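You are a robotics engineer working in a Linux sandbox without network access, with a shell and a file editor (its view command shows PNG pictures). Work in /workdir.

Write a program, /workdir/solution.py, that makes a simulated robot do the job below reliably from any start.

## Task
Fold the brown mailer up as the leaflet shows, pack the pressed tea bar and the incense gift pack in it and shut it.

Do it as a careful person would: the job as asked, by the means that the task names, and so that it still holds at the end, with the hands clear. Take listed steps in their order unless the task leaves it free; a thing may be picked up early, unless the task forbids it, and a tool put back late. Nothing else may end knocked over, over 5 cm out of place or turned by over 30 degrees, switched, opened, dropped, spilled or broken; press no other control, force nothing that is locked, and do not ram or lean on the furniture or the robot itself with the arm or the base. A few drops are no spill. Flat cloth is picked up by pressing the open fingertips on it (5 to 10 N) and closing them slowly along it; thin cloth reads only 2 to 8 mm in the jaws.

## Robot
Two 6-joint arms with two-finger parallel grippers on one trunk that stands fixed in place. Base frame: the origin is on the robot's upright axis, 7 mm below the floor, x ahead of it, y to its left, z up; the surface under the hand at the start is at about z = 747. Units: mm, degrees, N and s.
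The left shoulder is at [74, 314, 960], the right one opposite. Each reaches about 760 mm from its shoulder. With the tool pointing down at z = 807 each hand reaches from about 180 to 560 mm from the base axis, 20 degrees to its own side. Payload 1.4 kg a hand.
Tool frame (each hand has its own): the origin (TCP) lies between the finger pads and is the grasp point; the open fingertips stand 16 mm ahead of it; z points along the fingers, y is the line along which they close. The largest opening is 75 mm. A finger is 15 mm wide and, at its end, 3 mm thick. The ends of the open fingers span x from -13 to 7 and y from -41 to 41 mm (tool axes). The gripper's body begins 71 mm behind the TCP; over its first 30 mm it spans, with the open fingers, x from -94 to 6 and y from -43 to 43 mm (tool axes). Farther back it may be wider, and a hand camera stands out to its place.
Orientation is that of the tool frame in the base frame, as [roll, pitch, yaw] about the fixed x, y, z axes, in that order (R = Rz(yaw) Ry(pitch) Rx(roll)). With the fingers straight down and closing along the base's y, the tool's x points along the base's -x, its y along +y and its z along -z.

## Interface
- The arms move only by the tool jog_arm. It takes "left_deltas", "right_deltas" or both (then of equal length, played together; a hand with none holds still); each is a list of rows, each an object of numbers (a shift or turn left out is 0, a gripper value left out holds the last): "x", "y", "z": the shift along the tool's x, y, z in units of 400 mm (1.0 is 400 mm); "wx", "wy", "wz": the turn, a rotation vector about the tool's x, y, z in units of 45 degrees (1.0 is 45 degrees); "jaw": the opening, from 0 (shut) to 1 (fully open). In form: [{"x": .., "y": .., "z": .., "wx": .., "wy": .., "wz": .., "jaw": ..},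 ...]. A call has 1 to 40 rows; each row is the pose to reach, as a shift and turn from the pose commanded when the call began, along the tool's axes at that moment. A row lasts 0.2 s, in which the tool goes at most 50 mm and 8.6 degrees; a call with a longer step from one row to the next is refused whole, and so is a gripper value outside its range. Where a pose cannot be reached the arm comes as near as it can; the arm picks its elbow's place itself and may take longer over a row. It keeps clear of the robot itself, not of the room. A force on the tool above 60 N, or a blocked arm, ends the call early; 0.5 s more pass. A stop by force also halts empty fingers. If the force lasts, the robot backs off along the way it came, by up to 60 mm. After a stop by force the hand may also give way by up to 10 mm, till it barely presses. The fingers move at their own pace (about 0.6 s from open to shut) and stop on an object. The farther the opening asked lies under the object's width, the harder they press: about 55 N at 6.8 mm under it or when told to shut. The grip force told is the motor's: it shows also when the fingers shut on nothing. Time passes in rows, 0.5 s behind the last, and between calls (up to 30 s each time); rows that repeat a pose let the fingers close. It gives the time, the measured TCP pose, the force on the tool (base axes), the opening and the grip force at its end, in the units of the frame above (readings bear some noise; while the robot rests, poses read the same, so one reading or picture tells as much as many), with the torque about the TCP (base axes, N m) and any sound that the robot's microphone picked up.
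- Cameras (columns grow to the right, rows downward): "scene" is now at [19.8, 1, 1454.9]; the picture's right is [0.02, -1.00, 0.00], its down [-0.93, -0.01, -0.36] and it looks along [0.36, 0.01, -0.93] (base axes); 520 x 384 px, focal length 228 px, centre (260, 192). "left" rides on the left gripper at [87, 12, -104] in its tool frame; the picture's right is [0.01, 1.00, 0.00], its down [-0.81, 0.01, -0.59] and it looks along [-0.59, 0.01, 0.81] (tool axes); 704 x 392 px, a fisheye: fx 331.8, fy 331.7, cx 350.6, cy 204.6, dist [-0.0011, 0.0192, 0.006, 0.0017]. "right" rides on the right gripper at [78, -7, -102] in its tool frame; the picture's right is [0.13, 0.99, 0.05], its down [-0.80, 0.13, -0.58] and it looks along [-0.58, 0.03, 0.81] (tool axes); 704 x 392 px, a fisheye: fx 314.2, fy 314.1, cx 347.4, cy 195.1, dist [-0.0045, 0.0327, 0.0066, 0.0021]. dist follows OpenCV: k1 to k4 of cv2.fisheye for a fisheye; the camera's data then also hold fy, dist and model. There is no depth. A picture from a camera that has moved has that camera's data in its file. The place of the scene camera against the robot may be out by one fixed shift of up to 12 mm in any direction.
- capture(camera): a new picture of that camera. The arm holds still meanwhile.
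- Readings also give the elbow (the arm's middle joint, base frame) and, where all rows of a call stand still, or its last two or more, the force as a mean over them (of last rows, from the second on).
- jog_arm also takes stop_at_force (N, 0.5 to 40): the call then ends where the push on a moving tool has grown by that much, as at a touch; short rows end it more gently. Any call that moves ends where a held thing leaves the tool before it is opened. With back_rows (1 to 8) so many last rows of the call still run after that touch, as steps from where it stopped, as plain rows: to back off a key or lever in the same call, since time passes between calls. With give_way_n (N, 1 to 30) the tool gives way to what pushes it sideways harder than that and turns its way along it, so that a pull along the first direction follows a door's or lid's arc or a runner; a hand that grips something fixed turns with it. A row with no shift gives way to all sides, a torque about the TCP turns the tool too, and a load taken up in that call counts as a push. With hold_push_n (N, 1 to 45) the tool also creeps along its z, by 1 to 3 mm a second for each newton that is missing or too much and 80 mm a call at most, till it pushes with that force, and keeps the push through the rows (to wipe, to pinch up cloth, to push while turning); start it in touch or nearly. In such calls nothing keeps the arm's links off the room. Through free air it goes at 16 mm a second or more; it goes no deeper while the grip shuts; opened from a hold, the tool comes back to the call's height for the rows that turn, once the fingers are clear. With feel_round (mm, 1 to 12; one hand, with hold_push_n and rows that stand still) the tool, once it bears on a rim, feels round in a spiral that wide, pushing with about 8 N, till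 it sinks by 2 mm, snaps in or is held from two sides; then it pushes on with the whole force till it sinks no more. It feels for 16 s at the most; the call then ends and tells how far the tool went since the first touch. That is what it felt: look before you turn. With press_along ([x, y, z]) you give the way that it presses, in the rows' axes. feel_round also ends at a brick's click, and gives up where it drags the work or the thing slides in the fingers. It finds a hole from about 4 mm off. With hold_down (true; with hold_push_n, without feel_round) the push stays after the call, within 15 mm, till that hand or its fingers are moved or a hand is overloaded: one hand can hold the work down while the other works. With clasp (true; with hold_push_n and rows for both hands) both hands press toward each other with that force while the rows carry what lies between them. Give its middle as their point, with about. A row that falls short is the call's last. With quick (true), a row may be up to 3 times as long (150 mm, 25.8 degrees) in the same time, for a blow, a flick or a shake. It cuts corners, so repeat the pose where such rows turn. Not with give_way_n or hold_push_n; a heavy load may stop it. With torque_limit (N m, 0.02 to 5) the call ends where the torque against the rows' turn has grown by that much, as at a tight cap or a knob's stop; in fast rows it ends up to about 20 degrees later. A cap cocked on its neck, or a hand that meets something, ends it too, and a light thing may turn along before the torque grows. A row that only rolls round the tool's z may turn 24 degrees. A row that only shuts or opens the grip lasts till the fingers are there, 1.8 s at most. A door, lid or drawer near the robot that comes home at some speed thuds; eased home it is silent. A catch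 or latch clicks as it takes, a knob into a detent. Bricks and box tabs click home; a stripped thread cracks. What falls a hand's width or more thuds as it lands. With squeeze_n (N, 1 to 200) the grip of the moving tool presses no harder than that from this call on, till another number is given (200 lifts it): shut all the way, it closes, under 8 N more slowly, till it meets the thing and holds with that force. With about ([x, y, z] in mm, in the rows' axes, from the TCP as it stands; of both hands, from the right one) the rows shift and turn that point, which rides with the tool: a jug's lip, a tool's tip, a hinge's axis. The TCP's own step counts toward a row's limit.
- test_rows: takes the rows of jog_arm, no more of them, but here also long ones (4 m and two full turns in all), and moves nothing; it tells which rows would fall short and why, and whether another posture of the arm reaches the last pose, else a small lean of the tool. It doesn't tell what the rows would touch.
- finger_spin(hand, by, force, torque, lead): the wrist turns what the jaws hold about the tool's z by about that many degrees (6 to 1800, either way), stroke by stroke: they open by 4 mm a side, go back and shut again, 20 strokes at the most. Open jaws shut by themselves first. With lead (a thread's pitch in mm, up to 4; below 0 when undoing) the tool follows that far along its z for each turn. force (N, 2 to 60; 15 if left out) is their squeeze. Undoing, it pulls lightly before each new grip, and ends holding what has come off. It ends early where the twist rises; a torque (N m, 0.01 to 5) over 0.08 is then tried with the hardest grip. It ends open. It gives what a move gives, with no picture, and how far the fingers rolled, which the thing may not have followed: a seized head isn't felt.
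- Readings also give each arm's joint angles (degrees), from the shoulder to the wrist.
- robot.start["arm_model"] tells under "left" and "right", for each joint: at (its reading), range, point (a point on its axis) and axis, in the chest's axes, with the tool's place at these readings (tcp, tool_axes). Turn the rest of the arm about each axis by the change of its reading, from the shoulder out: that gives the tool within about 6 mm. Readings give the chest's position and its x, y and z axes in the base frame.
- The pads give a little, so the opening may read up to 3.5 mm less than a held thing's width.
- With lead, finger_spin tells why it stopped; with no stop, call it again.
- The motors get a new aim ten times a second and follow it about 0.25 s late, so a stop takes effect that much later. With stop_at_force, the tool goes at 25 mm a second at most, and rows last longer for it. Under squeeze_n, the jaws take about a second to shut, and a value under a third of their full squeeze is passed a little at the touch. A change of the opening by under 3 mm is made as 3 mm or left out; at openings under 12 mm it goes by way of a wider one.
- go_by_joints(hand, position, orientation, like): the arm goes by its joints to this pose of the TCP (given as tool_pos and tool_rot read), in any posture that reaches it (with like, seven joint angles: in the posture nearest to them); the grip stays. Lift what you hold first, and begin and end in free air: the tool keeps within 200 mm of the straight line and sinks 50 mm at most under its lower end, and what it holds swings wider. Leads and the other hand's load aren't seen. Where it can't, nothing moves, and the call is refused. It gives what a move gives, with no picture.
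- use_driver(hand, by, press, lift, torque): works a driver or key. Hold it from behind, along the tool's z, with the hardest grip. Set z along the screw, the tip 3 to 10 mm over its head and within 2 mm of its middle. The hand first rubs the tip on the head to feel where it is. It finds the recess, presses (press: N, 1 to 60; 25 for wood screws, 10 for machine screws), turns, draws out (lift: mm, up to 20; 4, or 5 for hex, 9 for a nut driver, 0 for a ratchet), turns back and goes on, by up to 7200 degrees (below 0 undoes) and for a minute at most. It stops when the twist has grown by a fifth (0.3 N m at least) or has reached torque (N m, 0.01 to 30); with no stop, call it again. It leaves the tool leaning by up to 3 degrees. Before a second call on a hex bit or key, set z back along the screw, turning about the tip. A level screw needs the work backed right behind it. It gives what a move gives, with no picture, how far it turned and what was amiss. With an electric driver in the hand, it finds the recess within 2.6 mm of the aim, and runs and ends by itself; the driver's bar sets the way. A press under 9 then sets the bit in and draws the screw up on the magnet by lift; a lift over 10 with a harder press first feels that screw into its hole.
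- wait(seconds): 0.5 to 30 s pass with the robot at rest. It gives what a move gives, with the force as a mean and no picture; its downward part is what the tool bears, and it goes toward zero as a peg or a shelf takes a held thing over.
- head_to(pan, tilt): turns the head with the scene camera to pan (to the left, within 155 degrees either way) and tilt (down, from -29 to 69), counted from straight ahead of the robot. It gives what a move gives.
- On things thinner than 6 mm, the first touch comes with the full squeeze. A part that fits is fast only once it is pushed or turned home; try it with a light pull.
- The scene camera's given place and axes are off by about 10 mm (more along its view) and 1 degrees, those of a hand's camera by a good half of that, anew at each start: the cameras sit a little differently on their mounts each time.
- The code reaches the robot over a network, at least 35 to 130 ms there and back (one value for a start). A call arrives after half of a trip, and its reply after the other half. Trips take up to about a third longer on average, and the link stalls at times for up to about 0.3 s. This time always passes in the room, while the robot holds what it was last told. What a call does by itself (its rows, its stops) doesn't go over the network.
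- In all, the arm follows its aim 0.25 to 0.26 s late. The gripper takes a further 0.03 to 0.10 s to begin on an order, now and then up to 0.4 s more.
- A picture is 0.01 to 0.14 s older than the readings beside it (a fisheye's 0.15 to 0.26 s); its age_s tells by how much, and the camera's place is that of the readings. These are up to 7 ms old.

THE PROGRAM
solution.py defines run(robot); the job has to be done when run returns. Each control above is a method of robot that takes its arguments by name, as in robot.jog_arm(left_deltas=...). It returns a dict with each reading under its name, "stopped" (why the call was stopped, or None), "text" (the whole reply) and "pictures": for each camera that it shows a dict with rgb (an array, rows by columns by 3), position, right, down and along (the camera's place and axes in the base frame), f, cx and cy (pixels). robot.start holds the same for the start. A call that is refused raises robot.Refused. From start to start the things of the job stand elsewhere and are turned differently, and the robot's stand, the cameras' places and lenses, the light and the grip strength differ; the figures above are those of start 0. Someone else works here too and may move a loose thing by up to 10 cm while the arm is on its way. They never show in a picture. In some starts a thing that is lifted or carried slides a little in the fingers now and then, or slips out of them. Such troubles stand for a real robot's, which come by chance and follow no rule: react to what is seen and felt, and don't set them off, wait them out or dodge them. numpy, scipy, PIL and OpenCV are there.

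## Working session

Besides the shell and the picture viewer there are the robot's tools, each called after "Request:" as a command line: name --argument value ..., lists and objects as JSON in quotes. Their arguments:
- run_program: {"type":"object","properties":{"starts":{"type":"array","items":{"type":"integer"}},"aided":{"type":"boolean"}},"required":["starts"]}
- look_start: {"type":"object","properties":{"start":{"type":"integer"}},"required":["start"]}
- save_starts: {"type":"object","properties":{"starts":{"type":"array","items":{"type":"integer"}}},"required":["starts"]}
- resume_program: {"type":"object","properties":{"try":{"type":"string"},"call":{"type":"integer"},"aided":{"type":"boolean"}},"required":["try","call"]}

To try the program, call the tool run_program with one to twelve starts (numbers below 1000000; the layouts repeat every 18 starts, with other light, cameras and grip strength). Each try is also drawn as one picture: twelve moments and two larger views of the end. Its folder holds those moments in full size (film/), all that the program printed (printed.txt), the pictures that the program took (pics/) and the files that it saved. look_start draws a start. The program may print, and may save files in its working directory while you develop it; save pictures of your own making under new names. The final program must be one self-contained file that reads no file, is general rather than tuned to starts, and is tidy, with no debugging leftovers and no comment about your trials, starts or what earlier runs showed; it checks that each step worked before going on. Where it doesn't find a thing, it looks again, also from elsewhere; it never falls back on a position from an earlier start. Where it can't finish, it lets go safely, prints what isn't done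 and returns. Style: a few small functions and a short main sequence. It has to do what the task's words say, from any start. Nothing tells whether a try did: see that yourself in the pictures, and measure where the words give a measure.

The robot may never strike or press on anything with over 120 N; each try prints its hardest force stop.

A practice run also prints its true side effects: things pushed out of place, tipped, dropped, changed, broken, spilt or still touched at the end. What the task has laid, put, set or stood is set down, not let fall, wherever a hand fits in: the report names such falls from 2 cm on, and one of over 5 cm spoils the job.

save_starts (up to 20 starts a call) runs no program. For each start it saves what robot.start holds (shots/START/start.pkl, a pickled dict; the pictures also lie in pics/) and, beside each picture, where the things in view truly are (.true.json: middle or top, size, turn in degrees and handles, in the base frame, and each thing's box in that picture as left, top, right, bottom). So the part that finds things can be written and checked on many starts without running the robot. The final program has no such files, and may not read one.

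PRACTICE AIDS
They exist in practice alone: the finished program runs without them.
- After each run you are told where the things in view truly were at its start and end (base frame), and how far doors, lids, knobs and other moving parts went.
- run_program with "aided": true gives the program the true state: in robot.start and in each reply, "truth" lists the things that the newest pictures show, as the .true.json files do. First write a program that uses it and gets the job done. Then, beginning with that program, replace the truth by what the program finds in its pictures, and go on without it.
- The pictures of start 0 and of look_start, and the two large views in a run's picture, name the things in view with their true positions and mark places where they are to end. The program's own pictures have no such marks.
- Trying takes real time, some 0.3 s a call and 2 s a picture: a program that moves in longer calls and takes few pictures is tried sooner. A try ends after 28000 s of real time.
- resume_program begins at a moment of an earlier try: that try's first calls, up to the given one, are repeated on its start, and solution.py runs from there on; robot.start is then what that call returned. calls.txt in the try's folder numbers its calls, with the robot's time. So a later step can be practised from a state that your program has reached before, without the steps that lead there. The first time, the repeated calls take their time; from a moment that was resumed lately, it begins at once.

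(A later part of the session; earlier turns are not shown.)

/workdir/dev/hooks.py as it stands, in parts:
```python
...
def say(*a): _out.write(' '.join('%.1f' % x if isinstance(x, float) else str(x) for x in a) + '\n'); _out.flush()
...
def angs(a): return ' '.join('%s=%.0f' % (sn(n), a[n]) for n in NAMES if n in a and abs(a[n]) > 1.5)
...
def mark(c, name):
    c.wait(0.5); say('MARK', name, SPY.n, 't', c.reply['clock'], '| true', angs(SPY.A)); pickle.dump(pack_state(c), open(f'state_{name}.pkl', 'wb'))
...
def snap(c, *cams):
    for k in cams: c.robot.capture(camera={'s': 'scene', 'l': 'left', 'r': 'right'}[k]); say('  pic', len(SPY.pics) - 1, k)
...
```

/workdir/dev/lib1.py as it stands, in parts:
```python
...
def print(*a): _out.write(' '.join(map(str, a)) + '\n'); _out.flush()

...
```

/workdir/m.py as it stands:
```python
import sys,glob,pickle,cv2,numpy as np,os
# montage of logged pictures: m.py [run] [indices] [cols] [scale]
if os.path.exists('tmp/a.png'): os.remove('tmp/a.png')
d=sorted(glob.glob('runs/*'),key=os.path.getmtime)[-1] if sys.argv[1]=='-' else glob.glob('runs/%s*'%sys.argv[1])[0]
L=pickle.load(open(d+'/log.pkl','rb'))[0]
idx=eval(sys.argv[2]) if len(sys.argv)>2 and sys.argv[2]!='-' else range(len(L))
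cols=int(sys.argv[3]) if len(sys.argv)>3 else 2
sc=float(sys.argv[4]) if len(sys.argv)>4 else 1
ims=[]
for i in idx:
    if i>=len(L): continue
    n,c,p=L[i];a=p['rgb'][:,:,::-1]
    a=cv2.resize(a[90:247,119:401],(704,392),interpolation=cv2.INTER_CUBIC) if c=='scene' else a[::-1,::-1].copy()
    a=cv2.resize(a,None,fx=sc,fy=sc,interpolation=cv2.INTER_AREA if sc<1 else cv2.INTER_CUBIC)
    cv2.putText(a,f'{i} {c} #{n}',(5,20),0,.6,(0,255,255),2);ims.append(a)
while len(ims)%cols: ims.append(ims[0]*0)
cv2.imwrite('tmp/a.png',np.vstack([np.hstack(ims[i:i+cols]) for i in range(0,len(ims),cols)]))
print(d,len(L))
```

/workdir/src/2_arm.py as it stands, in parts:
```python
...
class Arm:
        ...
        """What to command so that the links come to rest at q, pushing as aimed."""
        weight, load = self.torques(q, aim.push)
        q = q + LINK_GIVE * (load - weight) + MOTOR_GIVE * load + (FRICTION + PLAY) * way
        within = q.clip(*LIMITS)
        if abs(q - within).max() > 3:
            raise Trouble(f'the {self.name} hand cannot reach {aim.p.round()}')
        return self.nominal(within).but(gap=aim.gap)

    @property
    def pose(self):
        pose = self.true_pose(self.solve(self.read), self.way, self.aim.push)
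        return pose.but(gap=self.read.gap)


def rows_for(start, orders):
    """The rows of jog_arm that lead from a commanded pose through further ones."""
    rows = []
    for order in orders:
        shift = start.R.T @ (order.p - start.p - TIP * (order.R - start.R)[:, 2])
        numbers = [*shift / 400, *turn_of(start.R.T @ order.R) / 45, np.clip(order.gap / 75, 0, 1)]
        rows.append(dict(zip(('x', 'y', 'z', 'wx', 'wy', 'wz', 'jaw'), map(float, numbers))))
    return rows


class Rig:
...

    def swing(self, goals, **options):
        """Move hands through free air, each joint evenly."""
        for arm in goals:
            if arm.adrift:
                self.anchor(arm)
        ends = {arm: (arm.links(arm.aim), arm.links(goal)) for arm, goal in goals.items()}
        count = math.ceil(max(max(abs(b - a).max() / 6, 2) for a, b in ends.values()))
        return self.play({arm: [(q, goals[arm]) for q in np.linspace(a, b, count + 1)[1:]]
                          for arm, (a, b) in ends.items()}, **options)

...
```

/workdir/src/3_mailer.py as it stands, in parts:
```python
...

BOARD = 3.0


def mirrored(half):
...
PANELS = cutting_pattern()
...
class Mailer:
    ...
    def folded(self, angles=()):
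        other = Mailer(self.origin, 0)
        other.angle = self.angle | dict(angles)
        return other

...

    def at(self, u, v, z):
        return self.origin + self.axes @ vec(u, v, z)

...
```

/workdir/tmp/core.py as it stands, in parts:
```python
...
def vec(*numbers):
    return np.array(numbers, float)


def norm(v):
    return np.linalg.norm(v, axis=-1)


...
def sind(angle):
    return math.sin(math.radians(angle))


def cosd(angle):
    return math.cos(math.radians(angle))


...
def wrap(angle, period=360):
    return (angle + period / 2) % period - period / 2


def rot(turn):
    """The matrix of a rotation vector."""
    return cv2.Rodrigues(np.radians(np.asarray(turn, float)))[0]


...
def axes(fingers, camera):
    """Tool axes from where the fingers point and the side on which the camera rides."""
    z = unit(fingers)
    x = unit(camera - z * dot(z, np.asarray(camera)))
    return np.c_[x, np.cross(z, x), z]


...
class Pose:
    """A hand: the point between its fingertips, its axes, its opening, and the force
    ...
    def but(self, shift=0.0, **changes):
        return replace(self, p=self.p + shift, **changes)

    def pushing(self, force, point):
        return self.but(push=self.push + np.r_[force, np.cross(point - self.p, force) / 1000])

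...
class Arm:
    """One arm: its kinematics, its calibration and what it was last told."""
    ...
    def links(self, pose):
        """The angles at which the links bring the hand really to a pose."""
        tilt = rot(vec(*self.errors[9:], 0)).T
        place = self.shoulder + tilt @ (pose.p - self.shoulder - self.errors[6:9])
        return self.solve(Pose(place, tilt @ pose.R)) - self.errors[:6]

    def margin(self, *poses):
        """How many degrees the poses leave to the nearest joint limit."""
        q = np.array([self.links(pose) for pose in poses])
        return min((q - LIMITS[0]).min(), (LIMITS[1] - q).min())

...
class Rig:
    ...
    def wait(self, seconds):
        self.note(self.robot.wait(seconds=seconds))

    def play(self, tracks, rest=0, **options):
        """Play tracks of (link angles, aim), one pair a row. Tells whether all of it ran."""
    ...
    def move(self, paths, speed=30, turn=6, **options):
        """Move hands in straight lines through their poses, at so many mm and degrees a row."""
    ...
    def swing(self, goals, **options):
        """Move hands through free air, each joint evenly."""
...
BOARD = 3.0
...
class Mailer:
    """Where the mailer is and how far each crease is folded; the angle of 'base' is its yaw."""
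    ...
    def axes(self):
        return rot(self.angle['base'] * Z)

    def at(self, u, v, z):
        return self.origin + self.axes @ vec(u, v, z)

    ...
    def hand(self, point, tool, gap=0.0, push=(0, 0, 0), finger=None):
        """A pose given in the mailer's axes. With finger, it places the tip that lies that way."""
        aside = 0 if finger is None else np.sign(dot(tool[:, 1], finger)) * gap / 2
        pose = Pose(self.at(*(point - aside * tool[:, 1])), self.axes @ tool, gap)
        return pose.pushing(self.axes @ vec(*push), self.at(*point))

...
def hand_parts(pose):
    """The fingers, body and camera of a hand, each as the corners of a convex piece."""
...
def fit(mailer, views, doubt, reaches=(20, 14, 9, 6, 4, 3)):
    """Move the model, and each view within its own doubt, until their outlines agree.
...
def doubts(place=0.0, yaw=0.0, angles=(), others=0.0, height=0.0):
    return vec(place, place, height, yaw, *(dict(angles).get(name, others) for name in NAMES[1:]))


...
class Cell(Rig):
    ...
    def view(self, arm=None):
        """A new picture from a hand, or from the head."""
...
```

```bash
cd /workdir
cat > dev/geo.py <<'EOF'
import sys,json,glob,pickle
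sys.path.insert(0,'/workdir/tmp')
from core import *
np.set_printoptions(precision=1,suppress=True,linewidth=200)
L,R=Arm('left',1),Arm('right',-1)
def truth(k):
    T={}
    for f in glob.glob(f'/workdir/shots/{k}/pics/*.true.json'):
        for t in json.load(open(f))['things']: T[t['name']]=t
    return T
def cloud(pose):
    out=[]
    for part in hand_parts(pose):
        for s in np.linspace(0,.5,6): out.append((part[:,None]*s+part[None]*(1-s)).reshape(-1,3))
    return np.vstack(out)
def beam_clear(pose):
    P=cloud(pose); d=np.maximum(np.maximum(vec(0,-420,830)-P,P-vec(170,420,890)),0); return norm(d).min()
def apart(a,b):
    from scipy.spatial import cKDTree
    return cKDTree(cloud(a)).query(cloud(b))[0].min()
EOF
cat > tmp/r1.py <<'EOF'
import sys; sys.path.insert(0,'dev')
from geo import *
for k in range(18):
    T=truth(k); m=T.get('brown mailer')
    if not m: print(k,'none'); continue
    box=Mailer(vec(*m['centre'])-1.5*Z,m['yaw']); res=[]
    for arm in (L,R):
        best=None
        for u in (-70,-45,-25,25,45,70):
            for cam in (1,-1):
                def pose(a): return box.hand(vec(u,-47,3),rot(-a*X)@axes(-Z,cam*X),70,finger=Y)
                if arm.margin(pose(-4))<3 or beam_clear(pose(-4))<8: continue
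                top=max([a for a in range(0,56,2) if arm.margin(pose(a),pose(a/2))>=3]+[0])
                c=(top,round(arm.margin(pose(-4))),u,cam,round(beam_clear(pose(-4))))
                if not best or c>best: best=c
        res.append(best)
    print(k,m['centre'],m['yaw'],res,[T[n]['centre'][:2] for n in ('pressed tea bar','incense gift pack') if n in T])
EOF
python3 tmp/r1.py
```

```text
0 [326.0, 63.0, 749.0] -89.0 [(42, 57, 25, -1, 8), None] [[373.0, 350.0], [337.0, -251.0]]
1 [406.0, -38.0, 742.0] 14.0 [(54, 12, -70, 1, 87), (52, 54, -70, -1, 82)] [[395.0, -266.0], [306.0, 420.0]]
2 [444.0, -54.0, 750.0] -170.0 [(20, 47, 70, 1, 82), (54, 31, 70, 1, 82)] [[344.0, 205.0], [316.0, -364.0]]
3 [305.0, -127.0, 742.0] -110.0 [None, (52, 55, -70, 1, 16)] [[335.0, -452.0], [317.0, 190.0]]
4 [379.0, 63.0, 745.0] -4.0 [(54, 40, -70, -1, 26), (28, 54, -70, -1, 26)] [[388.0, -111.0], [397.0, 395.0]]
5 [474.0, 10.0, 732.0] 140.0 [(54, 30, 70, 1, 213), None] [[391.0, -323.0], [259.0, 338.0]]
6 [414.0, -38.0, 744.0] 109.0 [(54, 18, 70, 1, 243), (54, 17, -45, 1, 281)] [[328.0, -416.0], [479.0, 216.0]]
7 [358.0, -38.0, 736.0] -77.0 [(46, 54, -70, -1, 30), (42, 12, 70, -1, 59)] [[445.0, -325.0], [237.0, 241.0]]
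8 [322.0, -92.0, 735.0] -136.0 [(26, 41, -45, -1, 23), (54, 49, -25, 1, 15)] [[378.0, -376.0], [276.0, 143.0]]
9 [399.0, -64.0, 736.0] 174.0 [(30, 50, 70, 1, 62), (54, 35, 70, 1, 62)] [[393.0, 139.0], [228.0, -560.0]]
10 [409.0, -34.0, 750.0] -145.0 [(24, 38, 70, 1, 30), (54, 43, 70, 1, 30)] [[349.0, 276.0], [490.0, -360.0]]
11 [386.0, -73.0, 741.0] -76.0 [(36, 45, -70, -1, 54), (40, 22, 70, -1, 87)] [[614.0, -383.0], [452.0, 282.0]]
12 [407.0, -257.0, 749.0] 19.0 [None, (54, 52, -70, -1, 93)] [[368.0, -503.0], [320.0, 243.0]]
13 [443.0, 61.0, 744.0] -100.0 [(32, 18, -70, 1, 137), (24, 43, 70, 1, 113)] [[401.0, 354.0], [426.0, -336.0]]
14 [350.0, -173.0, 736.0] 170.0 [(16, 41, 70, 1, 19), (54, 53, 70, 1, 19)] [[458.0, 106.0], [494.0, -427.0]]
15 [311.0, -31.0, 749.0] -88.0 [None, None] [[225.0, 351.0], [577.0, -173.0]]
16 [481.0, -144.0, 743.0] -88.0 [(0, 14, -70, -1, 160), (32, 23, 70, -1, 165)] [[489.0, -467.0], [410.0, 185.0]]
17 [395.0, 37.0, 735.0] -88.0 [(38, 60, -45, -1, 76), (32, 55, 70, 1, 78)] [[402.0, 321.0], [464.0, -356.0]]
```

```bash
cd /workdir && cat > dev/t4.py <<'EOF'
class Span:
    """Open jaws that span a flap: one fingertip behind its crease, the other past its free edge."""
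    def __init__(self, box, crease, way, length, camera):
        self.box, self.crease, self.way, self.length, self.camera = box, crease + BOARD * Z, way, length, camera
    def pose(self, tilt=0, back=7, gap=75, up=0, press=0):
        tool = rot((tilt - 3.5) * np.cross(self.way, Z)) @ axes(-Z, self.camera)
        return self.box.hand(self.crease - back * self.way + up * Z, tool, gap, -press * Z, finger=-self.way)
    def lifting(self, pose, tilt, force):
        turn = rot(tilt * np.cross(self.way, Z))
        return pose.pushing(self.box.axes @ turn @ Z * force, self.box.at(*(self.crease + self.length * turn @ self.way)))

def grip(c, arm, gap, squeeze=200):
    c.play({arm: [(arm.links(arm.aim), arm.aim.but(gap=gap))]}, rest=3, squeeze_n=squeeze)

def pry(c, arm, s, top, N=36, sq=16):
    back = 75 - s.length - 5
    c.swing({arm: s.pose(back=back, up=60)})
    c.move({arm: [s.pose(back=back, up=15), s.pose(back=back, up=-1)]}, speed=10)
    g = s.length + 8
    c.move({arm: [s.lifting(s.pose(back=back, press=N-4), 0, -4), s.lifting(s.pose(gap=g, press=N-4), 0, -4)]}, speed=2)
    grip(c, arm, 0, sq)
    for a in (7, 15, 25, top):
        c.move({arm: s.lifting(s.pose(a, gap=g, press=N), a, 3.7 * min(a / 15, 1)).but(gap=0)}, turn=5)
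    snap(c, arm.name[0])
    c.wait(5)
    c.move({arm: s.pose(top / 2, gap=g, press=N).but(gap=0)})
    grip(c, arm, 75)
    c.move({arm: s.pose(back=7, press=5)})

def take(c, arm, s, rest):
    d = s.length * sind(rest)
    g = min(75, s.length * cosd(rest) + 14)
    c.move({arm: [s.pose(back=5, gap=g, up=8)]}, speed=10)
    c.move({arm: [s.pose(back=4, gap=g - 9, up=0)]}, speed=4)
    grip(c, arm, 0, 22)
    for a in np.linspace(rest, 90, 5)[1:]:
        c.move({arm: s.pose(3.5, gap=0, back=-(s.length * cosd(a) - d / math.tan(math.radians(a)) / 2), up=s.length * sind(a) - d - 2)}, speed=4)
    grip(c, arm, 0)
    return s.length - d

def trial(c):
    SPY.verbose=1
    arm=c.left; box=c.box
    s=Span(box, vec(-45,-54,0), -Y, 59, -X)
    pry(c,arm,s,35); snap(c,'l','s')
    mark(c,'pried')
    take(c,arm,s,SPY.A['front']); snap(c,'l','s')
    grip(c,arm,75); c.move({arm:s.pose(back=5,up=20)}); snap(c,'l')
    fit(box,[c.view(arm),c.view()],doubts(8,3,{'front':30})); say(box.origin,angs(box.angle))
    mark(c,'taken')
EOF
./mk t4 016 cal
```

```text
resume 016_start17 39
```

Request:
resume_program --try "016_start17" --call 39 --aided true

```text
start 17: the program ran to its end; ended at 128 s after 33 calls; force stops 0; side effects: none; picture: runs/020_start17/film.png
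truly, at the start (base frame, mm): brown mailer middle [395.0, 37.0, 735.0], turned -88.0 degrees; pressed tea bar middle [402.0, 321.0, 743.0], turned -76.0 degrees; brown mailer inside top [399.0, 37.0, 736.0], turned -88.0 degrees; incense gift pack middle [464.0, -356.0, 742.0], turned -45.0 degrees; brown mailer right inner wall middle [402.0, -156.0, 735.0], turned to 0.0 degrees (shut 90.0, open 0.0); brown mailer left outer wall middle [391.0, 165.0, 735.0], turned to -0.0 degrees (shut 90.0, open 0.0); brown mailer right wall top middle [401.0, -124.0, 735.0], turned to 0.0 degrees (shut 90.0, open 0.0); brown mailer left wall top middle [390.0, 198.0, 735.0], turned to 0.0 degrees (shut 90.0, open 0.0); brown mailer left front ear middle [309.0, 153.0, 735.0], turned to -0.0 degrees (shut 90.0, open 0.0); brown mailer right outer wall middle [400.0, -91.0, 735.0], turned to -0.0 degrees (shut 90.0, open 0.0); brown mailer left inner wall middle [388.0, 230.0, 735.0], turned to 0.0 degrees (shut 90.0, open 0.0); brown mailer right front ear middle [317.0, -84.0, 735.0], turned to -0.0 degrees (shut 90.0, open 0.0); brown mailer left back ear middle [473.0, 158.0, 735.0], turned to 0.0 degrees (shut 90.0, open 0.0); brown mailer right back ear middle [482.0, -79.0, 735.0], turned to 0.0 degrees (shut 90.0, open 0.0); brown mailer front wall middle [312.0, 34.0, 735.0], turned to 0.0 degrees (shut 90.0, open 0.0); brown mailer back wall middle [479.0, 40.0, 735.0], turned to -0.0 degrees (shut 90.0, open 0.0)
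truly, at the end (base frame, mm): brown mailer middle [429.0, 34.0, 735.0], turned -90.0 degrees; pressed tea bar middle [402.0, 321.0, 743.0], turned -76.0 degrees; brown mailer inside top [433.0, 34.0, 736.0], turned -90.0 degrees; incense gift pack middle [464.0, -356.0, 742.0], turned -45.0 degrees; brown mailer front wall middle [347.0, 34.0, 741.0], turned to 12.8 degrees (shut 90.0, open 0.0); brown mailer left front ear middle [348.0, 153.0, 741.0], turned to 0.1 degrees (shut 90.0, open 0.0); brown mailer left outer wall middle [429.0, 162.0, 735.0], turned to 0.4 degrees (shut 90.0, open 0.0); brown mailer left wall top middle [429.0, 195.0, 735.0], turned to -0.0 degrees (shut 90.0, open 0.0); brown mailer right front ear middle [347.0, -84.0, 741.0], turned to 0.1 degrees (shut 90.0, open 0.0); brown mailer left inner wall middle [430.0, 227.0, 736.0], turned to -0.0 degrees (shut 90.0, open 0.0); brown mailer back wall middle [513.0, 34.0, 735.0], turned to -0.0 degrees (shut 90.0, open 0.0); brown mailer right outer wall middle [429.0, -94.0, 735.0], turned to 0.0 degrees (shut 90.0, open 0.0); brown mailer left back ear middle [511.0, 153.0, 735.0], turned to 0.0 degrees (shut 90.0, open 0.0); brown mailer right wall top middle [429.0, -127.0, 735.0], turned to 0.0 degrees (shut 90.0, open 0.0); brown mailer right back ear middle [511.0, -85.0, 735.0], turned to 0.0 degrees (shut 90.0, open 0.0); brown mailer right inner wall middle [429.0, -159.0, 735.0], turned to -0.0 degrees (shut 90.0, open 0.0)
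truly, parts that move: brown mailer right inner wall turns from 90 (shut) to 0 (open) degrees: 0 at the start, 0 to 0 on the way, -0 at the end; brown mailer left outer wall turns from 90 (shut) to 0 (open) degrees: -0 at the start, -0 to 0.6 on the way, 0.4 at the end; brown mailer right wall top turns from 90 (shut) to 0 (open) degrees: 0 at the start, 0 to 0 on the way, 0 at the end; brown mailer left wall top turns from 90 (shut) to 0 (open) degrees: 0 at the start, 0 to 0 on the way, -0 at the end; brown mailer left front ear turns from 90 (shut) to 0 (open) degrees: -0 at the start, -0 to 0.1 on the way, 0.1 at the end; brown mailer right outer wall turns from 90 (shut) to 0 (open) degrees: -0 at the start, -0 to 0.1 on the way, 0 at the end; brown mailer left inner wall turns from 90 (shut) to 0 (open) degrees: 0 at the start, 0 to 0 on the way, -0 at the end; brown mailer right front ear turns from 90 (shut) to 0 (open) degrees: -0 at the start, -0 to 0.1 on the way, 0.1 at the end
```

```bash
cd /workdir && ./o 60; python3 m.py - - 2 0.8
```

```text
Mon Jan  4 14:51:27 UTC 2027
/workdir/runs/020_start17
41 l[-47.2 -82.2  57.7] F[0 1 0] g74.9/0 | M(395, 37, 735, -88, 0)
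42 l[-47.3 -82.    3.4] F[-1 -1  9] g74.9/0 | 
43 l[-49.2 -91.2  -5.2] F[ 0  4 30] g68.2/6 | M(394, 37, 735, -88, 0)
44 l[-52.  -87.5  -4.4] F[ 0  2 29] g67.0/10 | M(393, 37, 735, -88, 0)
45 l[-53.8 -86.1  -1. ] F[ 1  0 30] g66.7/16 | F=7
46 l[-52.9 -86.6   4.1] F[ 0 -1 30] g66.0/14 | F=16
47 l[-51.5 -87.   13.6] F[ 0 -3 31] g58.8/7 | F=27
48 l[-52.7 -87.   19.5] F[-1 -4 31] g55.2/16 | F=34 M(394, 37, 735, -88, 0)
  pic 0 l
50 | 
51 l[-50.3 -94.    9.3] F[ 2  3 30] g55.2/16 | F=18
52 l[ -53.7 -100.6   10. ] F[ 1  0 31] g74.2/0 | F=13
53 l[-51.3 -89.9   3.9] F[ 2 -1  7] g74.9/0 | 
  pic 1 l
  pic 2 s
56 | 
MARK pried 56 t 107.8 | true F=13
57 l[-48.4 -88.8   7.3] F[0 0 0] g72.0/0 | M(393, 37, 735, -88, 0)
58 l[-47.4 -79.8   3.3] F[-2 -2  3] g62.6/0 | M(394, 37, 735, -88, 0)
59 l[-43.4 -78.4   4.3] F[-1 -1  2] g0.0/33 | F=9 B=-1 M(428, 34, 743, -90, 9)
60 l[-43.4 -94.8  19.9] F[-2 -1  0] g0.0/33 | F=13 B=-0 M(429, 34, 735, -90, 0)
61 l[-46.4 -85.5  33.7] F[ 0  0 -2] g0.0/33 | 
62 l[-44.3 -73.   42.2] F[-1 -1  1] g0.0/33 | 
63 l[-44.7 -55.3  46.2] F[-1 -2  0] g0.0/33 | 
64 l[-44.9 -54.9  46. ] F[-1 -1 -1] g0.0/32 | 
  pic 3 l
  pic 4 s
67 l[-45.1 -54.4  45.8] F[-1 -1  0] g74.9/0 | 
68 l[-44.8 -89.   20.6] F[ 2  2 -2] g74.9/0 | 
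  pic 5 l
[419.5  33.3 730.7] yaw=-90 F=16
72 | 
MARK taken 72 t 128.2 | true F=13
END 72 | true F=13
runs/020_start17 8
```

View /workdir/tmp/a.png

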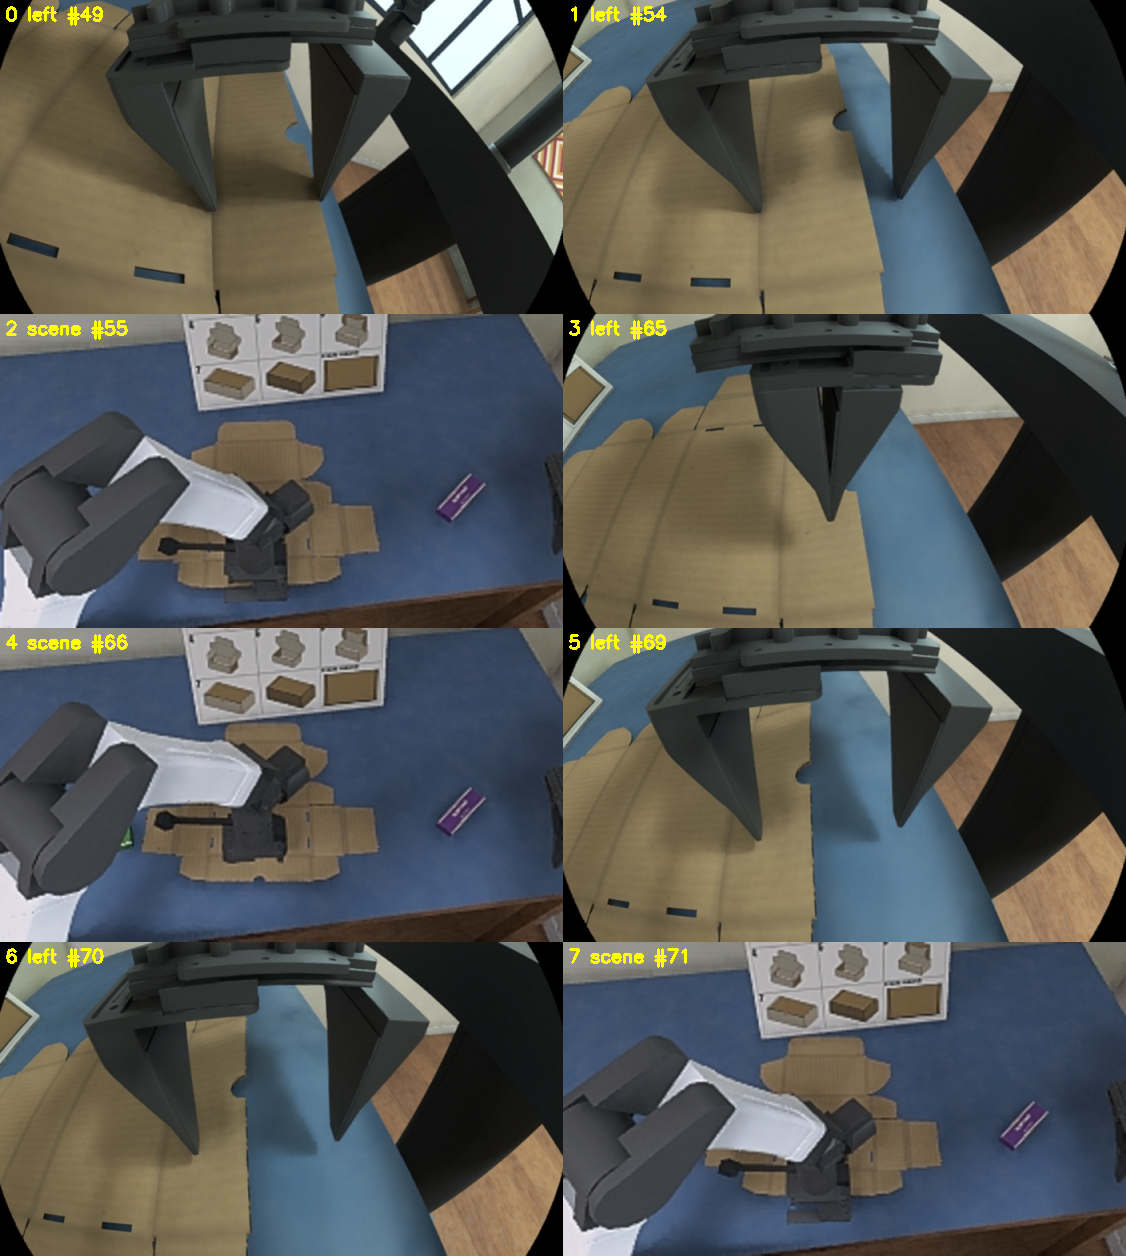

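```bash
cd /workdir && python3 - <<'EOF'
s=open('dev/t4.py').read()
s=s[:s.index('def take')]+'''
def take(c, arm, s, rest):
    d = s.length * sind(rest + 3.5)
    g = s.length * cosd(rest + 3.5) + 4
    c.move({arm: s.pose(back=5, gap=75, press=34)})
    c.move({arm: s.pose(back=5, gap=g + 3, press=34)}, speed=3)
    grip(c, arm, 0, 16)
    for a, N in ((rest, 20), (22, 12), (30, 6), (45, 3), (60, 1), (75, 0), (90, 0)):
        c.move({arm: s.pose(3.5 * a / 90, gap=0, back=-(s.length * cosd(a) - d / math.tan(math.radians(a)) / 2), up=s.length * sind(a) - d, press=N)}, speed=3)
    grip(c, arm, 0)
    return s.length - d

def trial(c):
    SPY.verbose=1
    arm=c.left; box=c.box
    s=Span(box, vec(-45,-54,0), -Y, 59, -X)
    take(c,arm,s,SPY.A['front']); snap(c,'l')
    grip(c,arm,75); c.move({arm:s.pose(back=5,up=30)}); snap(c,'l')
    fit(box,[c.view(arm),c.view()],doubts(8,3,{'front':30})); say(box.origin,angs(box.angle))
    mark(c,'taken')
'''
open('dev/t4.py','w').write(s)
EOF
./mk t4 020 pried
```

```text
resume 020_start17 56
```

Request:
resume_program --try "020_start17" --call 56 --aided true

```text
start 17: the program ran to its end; ended at 135 s after 19 calls; force stops 0; side effects: none; picture: runs/021_start17/film.png
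truly, at the start (base frame, mm): brown mailer middle [395.0, 37.0, 735.0], turned -88.0 degrees; pressed tea bar middle [402.0, 321.0, 743.0], turned -76.0 degrees; brown mailer inside top [399.0, 37.0, 736.0], turned -88.0 degrees; incense gift pack middle [464.0, -356.0, 742.0], turned -45.0 degrees; brown mailer right inner wall middle [402.0, -156.0, 735.0], turned to 0.0 degrees (shut 90.0, open 0.0); brown mailer left outer wall middle [391.0, 165.0, 735.0], turned to -0.0 degrees (shut 90.0, open 0.0); brown mailer right wall top middle [401.0, -124.0, 735.0], turned to 0.0 degrees (shut 90.0, open 0.0); brown mailer left wall top middle [390.0, 198.0, 735.0], turned to 0.0 degrees (shut 90.0, open 0.0); brown mailer left front ear middle [309.0, 153.0, 735.0], turned to -0.0 degrees (shut 90.0, open 0.0); brown mailer right outer wall middle [400.0, -91.0, 735.0], turned to -0.0 degrees (shut 90.0, open 0.0); brown mailer left inner wall middle [388.0, 230.0, 735.0], turned to 0.0 degrees (shut 90.0, open 0.0); brown mailer right front ear middle [317.0, -84.0, 735.0], turned to -0.0 degrees (shut 90.0, open 0.0); brown mailer left back ear middle [473.0, 158.0, 735.0], turned to 0.0 degrees (shut 90.0, open 0.0); brown mailer right back ear middle [482.0, -79.0, 735.0], turned to 0.0 degrees (shut 90.0, open 0.0); brown mailer front wall middle [312.0, 34.0, 735.0], turned to 0.0 degrees (shut 90.0, open 0.0); brown mailer back wall middle [479.0, 40.0, 735.0], turned to -0.0 degrees (shut 90.0, open 0.0)
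truly, at the end (base frame, mm): brown mailer middle [405.0, 37.0, 735.0], turned -89.0 degrees; brown mailer inside top [409.0, 37.0, 736.0], turned -89.0 degrees; incense gift pack middle [464.0, -356.0, 742.0], turned -45.0 degrees; brown mailer front wall middle [323.0, 36.0, 743.0], turned to 17.0 degrees (shut 90.0, open 0.0); brown mailer left front ear middle [322.0, 154.0, 743.0], turned to 0.0 degrees (shut 90.0, open 0.0); brown mailer left outer wall middle [403.0, 165.0, 735.0], turned to 0.0 degrees (shut 90.0, open 0.0); brown mailer left wall top middle [403.0, 198.0, 735.0], turned to 0.0 degrees (shut 90.0, open 0.0); brown mailer right front ear middle [326.0, -83.0, 743.0], turned to 0.1 degrees (shut 90.0, open 0.0); brown mailer left inner wall middle [402.0, 230.0, 735.0], turned to 0.0 degrees (shut 90.0, open 0.0); brown mailer back wall middle [489.0, 38.0, 735.0], turned to -0.0 degrees (shut 90.0, open 0.0); brown mailer left back ear middle [485.0, 157.0, 735.0], turned to 0.0 degrees (shut 90.0, open 0.0); brown mailer right outer wall middle [407.0, -91.0, 735.0], turned to -0.0 degrees (shut 90.0, open 0.0); brown mailer right wall top middle [408.0, -124.0, 735.0], turned to 0.0 degrees (shut 90.0, open 0.0); brown mailer right back ear middle [489.0, -80.0, 735.0], turned to 0.0 degrees (shut 90.0, open 0.0); brown mailer right inner wall middle [408.0, -156.0, 735.0], turned to 0.0 degrees (shut 90.0, open 0.0); brown mailer lid middle [571.0, 40.0, 735.0], turned to 0.0 degrees (shut 90.0, open 0.0)
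truly, parts that move: brown mailer right inner wall turns from 90 (shut) to 0 (open) degrees: 0 at the start, 0 to 0 on the way, 0 at the end; brown mailer left outer wall turns from 90 (shut) to 0 (open) degrees: -0 at the start, -0 to 0.1 on the way, 0 at the end; brown mailer right wall top turns from 90 (shut) to 0 (open) degrees: 0 at the start, 0 to 0 on the way, 0 at the end; brown mailer left wall top turns from 90 (shut) to 0 (open) degrees: 0 at the start, 0 to 0 on the way, 0 at the end; brown mailer left front ear turns from 90 (shut) to 0 (open) degrees: -0 at the start, -0 to -0 on the way, 0 at the end; brown mailer right outer wall turns from 90 (shut) to 0 (open) degrees: -0 at the start, -0 to 0.1 on the way, -0 at the end; brown mailer left inner wall turns from 90 (shut) to 0 (open) degrees: 0 at the start, 0 to 0 on the way, 0 at the end; brown mailer right front ear turns from 90 (shut) to 0 (open) degrees: -0 at the start, -0 to 0.1 on the way, 0.1 at the end
```

```bash
cd /workdir && ./o 60; python3 m.py - "[0,1]" 2 0.7
```

```text
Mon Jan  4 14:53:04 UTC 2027
/workdir/runs/021_start17
58 l[ -50.6 -101.9   -4.9] F[ 1  1 30] g74.9/0 | F=13 M(394, 37, 735, -88, 0)
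59 l[-54.1 -93.5  -4.2] F[ 1 -2 34] g63.4/0 | M(393, 37, 735, -88, 0)
60 l[-52.2 -92.7  -4.3] F[ 1  0 33] g55.7/16 | F=12 M(392, 37, 735, -88, 0)
61 l[-49.5 -85.5   1.4] F[ 2 -5 23] g55.4/15 | 
62 l[-46.5 -94.4   5.7] F[1 1 8] g44.9/7 | F=14
63 l[-48.3 -96.3  11.3] F[0 0 5] g33.8/7 | F=18 M(393, 37, 735, -88, 0)
64 l[-48.8 -91.2  22.5] F[-2 -1 -1] g10.3/0 | F=17 M(405, 37, 735, -89, 0)
65 l[-45.4 -80.9  35. ] F[ 0 -1 -2] g0.0/24 | 
66 l[-45.6 -67.   42.9] F[-2 -1  0] g0.0/24 | 
67 l[-44.7 -54.9  44. ] F[-2 -3  0] g0.0/24 | 
68 l[-44.9 -54.6  44.1] F[-1 -2  0] g0.0/24 | 
  pic 0 l
70 l[-44.6 -54.4  44.3] F[-1  0  0] g74.9/0 | 
71 l[-45.2 -88.1  30.7] F[ 1  2 -1] g74.9/0 | 
  pic 1 l
[396.4  35.8 730.7] yaw=-89 F=20
75 | 
MARK taken 75 t 134.6 | true F=17
END 75 | true F=17
runs/021_start17 4
```

```bash
cd /workdir && python3 - <<'EOF'
s=open('dev/t4.py').read()
s=s[:s.index('def take')]+'''
def stroke(c, arm, s, top, hold):
    SPY.verbose=0
    c.move({arm: s.pose(back=5, gap=arm.aim.gap, press=30)})
    g = s.length * cosd(SPY.A['front'] + 3.5) + 5
    c.move({arm: s.pose(back=5, gap=g, press=30)}, speed=3)
    SPY.verbose=1
    grip(c, arm, 0, 16)
    g = arm.read.gap
    c.move({arm: [s.pose(a, back=3, gap=g, press=30).but(gap=0) for a in (top/2, top)]}, turn=4)
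    c.wait(hold)
    grip(c, arm, 0, 16)
    SPY.verbose=0
    g2=min(75,g+12)
    c.move({arm: s.pose(top / 2, back=3, gap=g, press=30).but(gap=0)})
    grip(c, arm, g2)
    SPY.verbose=1
    c.move({arm: s.pose(back=5, gap=g2, press=20)})

def trial(c):
    SPY.verbose=1
    arm=c.left; box=c.box
    s=Span(box, vec(-45,-54,0), -Y, 59, -X)
    for hold in (1,1,1,10,30,30,30): stroke(c,arm,s,36,hold)
    snap(c,'l')
    mark(c,'taken')
'''
open('dev/t4.py','w').write(s)
EOF
./mk t4 020 pried
```

```text
resume 020_start17 56
```

Request:
resume_program --try "020_start17" --call 56 --aided true

```text
start 17: the program ran to its end; ended at 317 s after 66 calls; force stops 0; side effects: gift mailer is still touched; gift mailer front is still touched; picture: runs/022_start17/film.png
truly, at the start (base frame, mm): brown mailer middle [395.0, 37.0, 735.0], turned -88.0 degrees; pressed tea bar middle [402.0, 321.0, 743.0], turned -76.0 degrees; brown mailer inside top [399.0, 37.0, 736.0], turned -88.0 degrees; incense gift pack middle [464.0, -356.0, 742.0], turned -45.0 degrees; brown mailer right inner wall middle [402.0, -156.0, 735.0], turned to 0.0 degrees (shut 90.0, open 0.0); brown mailer left outer wall middle [391.0, 165.0, 735.0], turned to -0.0 degrees (shut 90.0, open 0.0); brown mailer right wall top middle [401.0, -124.0, 735.0], turned to 0.0 degrees (shut 90.0, open 0.0); brown mailer left wall top middle [390.0, 198.0, 735.0], turned to 0.0 degrees (shut 90.0, open 0.0); brown mailer left front ear middle [309.0, 153.0, 735.0], turned to -0.0 degrees (shut 90.0, open 0.0); brown mailer right outer wall middle [400.0, -91.0, 735.0], turned to -0.0 degrees (shut 90.0, open 0.0); brown mailer left inner wall middle [388.0, 230.0, 735.0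], turned to 0.0 degrees (shut 90.0, open 0.0); brown mailer right front ear middle [317.0, -84.0, 735.0], turned to -0.0 degrees (shut 90.0, open 0.0); brown mailer left back ear middle [473.0, 158.0, 735.0], turned to 0.0 degrees (shut 90.0, open 0.0); brown mailer right back ear middle [482.0, -79.0, 735.0], turned to 0.0 degrees (shut 90.0, open 0.0); brown mailer front wall middle [312.0, 34.0, 735.0], turned to 0.0 degrees (shut 90.0, open 0.0); brown mailer back wall middle [479.0, 40.0, 735.0], turned to -0.0 degrees (shut 90.0, open 0.0)
truly, at the end (base frame, mm): brown mailer middle [412.0, 22.0, 735.0], turned -88.0 degrees; pressed tea bar middle [402.0, 321.0, 743.0], turned -76.0 degrees; brown mailer inside top [416.0, 23.0, 736.0], turned -88.0 degrees; incense gift pack middle [464.0, -356.0, 742.0], turned -45.0 degrees; brown mailer front wall middle [348.0, 20.0, 762.0], turned to 70.3 degrees (shut 90.0, open 0.0); brown mailer left front ear middle [344.0, 138.0, 761.0], turned to 0.0 degrees (shut 90.0, open 0.0); brown mailer left outer wall middle [407.0, 150.0, 735.0], turned to 0.2 degrees (shut 90.0, open 0.0); brown mailer left wall top middle [406.0, 183.0, 735.0], turned to -0.0 degrees (shut 90.0, open 0.0); brown mailer left inner wall middle [404.0, 215.0, 735.0], turned to -0.0 degrees (shut 90.0, open 0.0); brown mailer back wall middle [496.0, 26.0, 735.0], turned to 0.0 degrees (shut 90.0, open 0.0); brown mailer left back ear middle [490.0, 144.0, 735.0], turned to 0.3 degrees (shut 90.0, open 0.0); brown mailer right front ear middle [354.0, -99.0, 761.0], turned to 0.1 degrees (shut 90.0, open 0.0); brown mailer right outer wall middle [417.0, -105.0, 735.0], turned to 0.1 degrees (shut 90.0, open 0.0); brown mailer right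 wall top middle [419.0, -138.0, 735.0], turned to -0.0 degrees (shut 90.0, open 0.0); brown mailer right back ear middle [499.0, -93.0, 735.0], turned to 0.2 degrees (shut 90.0, open 0.0); brown mailer left lid wing middle [574.0, 138.0, 735.0], turned to 0.0 degrees (shut 90.0, open 0.0)
truly, parts that move: brown mailer right inner wall turns from 90 (shut) to 0 (open) degrees: 0 at the start, 0 to 0 on the way, -0 at the end; brown mailer left outer wall turns from 90 (shut) to 0 (open) degrees: -0 at the start, -0 to 0.4 on the way, 0.2 at the end; brown mailer right wall top turns from 90 (shut) to 0 (open) degrees: 0 at the start, -0.1 to 0 on the way, -0 at the end; brown mailer left wall top turns from 90 (shut) to 0 (open) degrees: 0 at the start, 0 to 0 on the way, -0 at the end; brown mailer left front ear turns from 90 (shut) to 0 (open) degrees: -0 at the start, -0 to -0 on the way, 0 at the end; brown mailer right outer wall turns from 90 (shut) to 0 (open) degrees: -0 at the start, -0 to 0.2 on the way, 0.1 at the end; brown mailer left inner wall turns from 90 (shut) to 0 (open) degrees: 0 at the start, 0 to 0 on the way, -0 at the end; brown mailer right front ear turns from 90 (shut) to 0 (open) degrees: -0 at the start, -0 to 0.1 on the way, 0.1 at the end
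```

```bash
cd /workdir && ./o 60; python3 m.py - "[0]" 1 1
```

```text
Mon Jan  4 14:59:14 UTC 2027
/workdir/runs/022_start17
60 l[-51.9 -92.8  -3.7] F[ 0  0 28] g55.4/14 | F=12 M(392, 37, 735, -88, 0)
61 l[-52.2 -86.9  19.6] F[ 1 -4 29] g54.7/10 | F=47
62 | 
63 l[-52.3 -87.4  20. ] F[-1 -2 30] g54.7/10 | 
66 l[-49.1 -93.5   2. ] F[ 1  1 19] g67.9/1 | F=18
69 l[-52.3 -93.5  -3.1] F[ 0 -1 28] g54.5/16 | F=16 M(391, 37, 735, -88, 0)
70 l[-52.7 -87.8  19.9] F[-1 -3 29] g53.8/12 | F=51
71 | 
72 l[-52.8 -88.3  20.2] F[-2 -3 30] g53.8/12 | 
75 l[-49.3 -93.2   2.4] F[ 2  1 20] g67.0/0 | F=23
78 l[-52.2 -93.7  -3.1] F[ 0  0 28] g53.3/17 | F=21 M(389, 37, 735, -88, 0)
79 l[-52.7 -88.1  19.7] F[-2 -3 30] g52.3/11 | F=56
80 | 
81 l[-52.7 -88.6  20. ] F[-1 -2 30] g52.3/11 | 
84 l[-49.1 -94.2   2.5] F[ 2  1 20] g65.5/0 | F=24
87 l[-57.7 -79.2  -2.1] F[ 2  3 27] g23.5/7 | F=62 M(388, 36, 735, -88, 0)
88 l[-53.2 -53.9   4.3] F[-2 -9 30] g6.0/28 | F=110 M(403, 30, 735, -87, 0)
89 | F=116
90 l[-52.6 -53.5   4.5] F[ 1 -1 28] g2.9/13 | 
93 l[-49.  -65.    1.3] F[ 1  2 18] g36.0/1 | F=68
96 l[-50.  -55.5  -1.9] F[ 0  1 28] g2.6/18 | F=85 M(401, 30, 735, -87, 0)
97 l[-49.8 -50.1   4.6] F[-1 -6 33] g5.8/19 | F=112 M(407, 27, 735, -87, 0)
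98 | F=117
99 l[-49.5 -48.8   4.6] F[ 1 -1 31] g2.6/14 | 
102 l[-45.6 -50.    1.7] F[ 1  2 19] g15.1/2 | F=72
105 l[-46.7 -48.4  -0.3] F[ 0  2 24] g2.4/28 | F=84
106 l[-47.5 -41.2   3.8] F[ 1 -5 33] g5.3/18 | F=111 M(414, 23, 735, -88, 0)
107 | F=116
108 l[-45.4 -41.9   3.8] F[ 0 -1 32] g2.6/15 | 
111 l[-41.6 -44.    1.3] F[ 1  4 15] g15.1/3 | F=70
114 l[-42.3 -42.6  -0.6] F[ 0  4 24] g2.6/18 | F=82 M(412, 22, 735, -88, 0)
115 l[-47.  -44.2   4.2] F[ -4 -10  33] g7.0/20 | F=110
116 | F=117
117 l[-44.9 -43.6   4.1] F[ 2  1 31] g2.6/14 | 
120 l[-41.3 -45.3   1.7] F[ 1  3 16] g15.1/2 | F=70
  pic 0 l
122 | 
MARK taken 122 t 316.9 | true F=70
END 122 | true F=70
runs/022_start17 1
```

```bash
cd /workdir
cat > src/6_moves.py <<'EOF'


# ---------------------------------------------------------------- handling card

class Hinge:
    """A crease that lies on the table, and hand poses in the plane in which its flap swings."""

    def __init__(self, box, panel, along=0.0, camera=None, forward=0.0):
        _, crease, way, outline = PANELS[panel]
        self.box, self.panel, self.way = box, panel, vec(*way, 0)
        self.spindle = np.cross(self.way, Z)
        self.point = vec(*crease, BOARD / 2) + along * abs(self.spindle)
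        self.length = np.median([d for d in (vec(*outline) - crease) @ way if d > 50] or [0])
        camera = self.spindle * np.sign(self.spindle @ box.near) if camera is None else camera
        self.upright = rot(forward * np.cross(Z, camera)) @ axes(-Z, camera)

    def turn(self, angle):
        return rot(angle * self.spindle)

    def behind(self, angle, radius, lean, gap=0.0):
        """Fingertips on the flap's outer face, with the hand leaning outward."""
        point = self.point + self.turn(angle) @ (radius * self.way - BOARD * Z)
        return self.box.hand(point, self.turn(-lean) @ self.upright, gap)

    def spanning(self, tilt=0.0, gap=75.0, back=5.0, up=0.0, press=0.0, lift=0.0):
        """One fingertip on the card behind the crease, the other toward the flap's free edge."""
        point = self.point - back * self.way + (BOARD / 2 + up) * Z
        pose = self.box.hand(point, self.turn(tilt - 3.5) @ self.upright, gap, -press * Z, -self.way)
        turn = self.box.axes @ self.turn(tilt)
        return pose.pushing(lift * turn @ Z, self.box.at(*point) + gap * turn @ self.way)


def pry(cell, arm, hinge, tilt, strokes=1):
    """Raise a flat flap by its edge: span it, nip it lightly and tilt the hand.

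    With each stroke the flap rests higher, till the jaws shut on its faces; tells if they did.
    """
    gap, back = hinge.length + 8, 70 - hinge.length
    cell.swing({arm: hinge.spanning(back=back, up=75)})
    cell.move({arm: [hinge.spanning(back=back, up=up) for up in (15, -1)]}, speed=10)
    cell.move({arm: [hinge.spanning(back=back, press=32, lift=-4),
                     hinge.spanning(gap=gap, back=7, press=32, lift=-4)]}, speed=2)
    for stroke in range(strokes):
        cell.grip(arm, 0, NIP)
        gap = arm.read.gap
        if gap < hinge.length - 20:
            break
        cell.move({arm: [hinge.spanning(angle, gap, press=34, lift=min(angle / 5, 3)).but(gap=0)
                         for angle in (7, 15, tilt, tilt / 2)]}, turn=4)
        gap = arm.read.gap
        if gap < hinge.length - 20:
            break
        cell.grip(arm, min(gap + 10, 75))
        cell.move({arm: hinge.spanning(gap=arm.aim.gap, press=30)})
    else:
        cell.move({arm: [hinge.spanning(gap=arm.aim.gap), hinge.spanning(up=75)]}, speed=15)
        return False
    cell.move({arm: [hinge.spanning(angle, 0, -2, 2, 8) for angle in (0, tilt)]}, speed=10)
    cell.grip(arm, 0)
    cell.wait(SETTLE)
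    cell.move({arm: hinge.spanning(-10, 0, -2, 2)})
    cell.move({arm: [arm.aim.but(gap=50), arm.aim.but(80 * Z, gap=50)]}, speed=15)
    return True


def hold(cell, arm, point, way, lean):
    """Press the card to the table with shut fingertips, the hand leaning out of the way."""
    box = cell.box
    tool = rot(lean * np.cross(Z, way)) @ axes(-Z, box.near)
    cell.swing({arm: box.hand(point + 80 * Z, tool)})
    cell.move({arm: [box.hand(point + 12 * Z, tool), box.hand(point - Z, tool)]}, speed=12)
    cell.move({arm: box.hand(point, tool, push=-22 * Z)})


def let_go(cell, arm):
    pose = arm.aim.but(push=np.zeros(6))
    cell.move({arm: [pose, pose.but(80 * Z)]}, speed=15)


def carry(cell, arm, along, camera, goal):
    """Take the front wall by its faces and slide the mailer to another place and turn."""
    def grasp(box, gap, up=0):
        return box.hand(vec(along, -56, 20 + up), axes(-Z, camera), gap)
    box = cell.box
    turn = wrap(goal.angle['base'] - box.angle['base'])
    path = [grasp(goal.turned(-turn * share), 0, 2) for share in np.linspace(1, 0, 12)]
    cell.swing({arm: grasp(box, 70, 65)})
    cell.move({arm: [grasp(box, 70), grasp(box, 0)]}, speed=8)
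    cell.grip(arm, 0)
    cell.move({arm: path}, speed=12, turn=4)
    cell.move({arm: [grasp(goal, 0), grasp(goal, 60), grasp(goal, 60, 65)]}, speed=10)
    cell.box = goal


NIP = 16.0  # the light squeeze that lifts a flap by its edge
SETTLE = 15.0  # seconds in which a crease that is held takes its set
EOF
python3 - <<'EOF'
import re
p='/workdir/src/3_mailer.py'; s=open(p).read()
s=s.replace('''    def at(self, u, v, z):''','''    @property
    def near(self):
        """The one of its own axes that points toward the robot."""
        return rot(-90 * round(self.angle['base'] / 90) * Z) @ -X

    def placed(self, middle, yaw):
        """The same mailer with the middle of its blank elsewhere."""
        other = self.folded({'base': yaw})
        other.origin = vec(*middle[:2], self.origin[2]) - other.axes @ MIDDLE
        return other

    def turned(self, angle):
        return self.placed(self.at(*MIDDLE), self.angle['base'] + angle)

    def at(self, u, v, z):''')
s=s.replace("BOARD = 3.0\n","BOARD = 3.0\nMIDDLE, RADIUS = vec(0, 42, 0), 242.0  # the circle round the flat blank\n")
open(p,'w').write(s)
p='/workdir/src/2_arm.py'; s=open(p).read()
s=s.replace('''    def swing(self''','''    def grip(self, arm, gap, squeeze=200.0):
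        """Open or shut the jaws where the hand is."""
        self.play({arm: [(arm.links(arm.aim), arm.aim.but(gap=gap))]}, rest=4, squeeze_n=squeeze)

    def swing(self''')
open(p,'w').write(s)
EOF
cat >> dev/hooks.py <<'EOF'
def watch_pose(c, arm):
    return Pose(vec(340, 270 * arm.side, c.box.origin[2] + 150), rot(-15 * arm.side * X) @ axes(-Z, vec(-.3, arm.side, 0)))
def report(c, r=None):
    m = SPY.T['brown mailer']; b = c.box
    say('  fit', r and r[0], 'origin', b.origin, 'err', b.origin[:2] - m['centre'][:2], '%.1f' % wrap(b.angle['base'] - m['yaw']), '|', angs(b.angle), '| true', angs(SPY.A))
def look(c, expect={}, doubt={}, cheat=True):
    v, SPY.verbose = SPY.verbose, 0
    c.swing({a: watch_pose(c, a) for a in c.arms}, rest=2)
    c.box = c.box.folded(expect)
    report(c, fit(c.box, [c.view(), c.view(c.left), c.view(c.right)], doubts(8, 3, doubt, 4), (30, 20, 14, 9, 6, 4, 3))); say('  pics', len(SPY.pics) - 3)
    if cheat: c.box.angle |= SPY.A
    SPY.verbose = v
EOF
cat > dev/t5.py <<'EOF'
def raise_back(c):
    box=c.box; lid=c.left if box.axes[1,1]>0 else c.right; front=c.right if lid is c.left else c.left
    pry(c,lid,Hinge(box,'tuck'),40)
    hold(c,front,vec(0,-8,3),-Y,32)
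    h=Hinge(box,'back')
    c.swing({lid:h.behind(12,245,58)})
    c.move({lid:[h.behind(1.6,232,58),h.behind(1.6,204,58)]},speed=8); snap(c,lid.name[0])
    for a,r in ((15,202),(30,198),(45,192),(52,150),(62,130),(75,52),(90,48),(105,48),(118,48)):
        c.move({lid:h.behind(a,r,58)},speed=12)
    snap(c,'s'); c.wait(10)
    c.move({lid:[h.behind(90,48,58),h.behind(60,52,58),h.behind(25,130,58)]},speed=12)
    let_go(c,front)
    return lid,front
def trial(c):
    SPY.verbose=1
    say(pry(c,c.left,Hinge(c.box,'front',-45,-X),38,6))
    look(c,{'front':68},{'front':15})
    carry(c,c.right,25,X,c.box.placed((385,0),0))
    look(c,{},{'front':10})
    mark(c,'side')
    raise_back(c)
    look(c,{'back':68,'tuck':15},{'back':15,'lid':10,'tuck':10})
    mark(c,'back')
EOF
./mk t5 016 cal
```

```text
resume 016_start17 39
```

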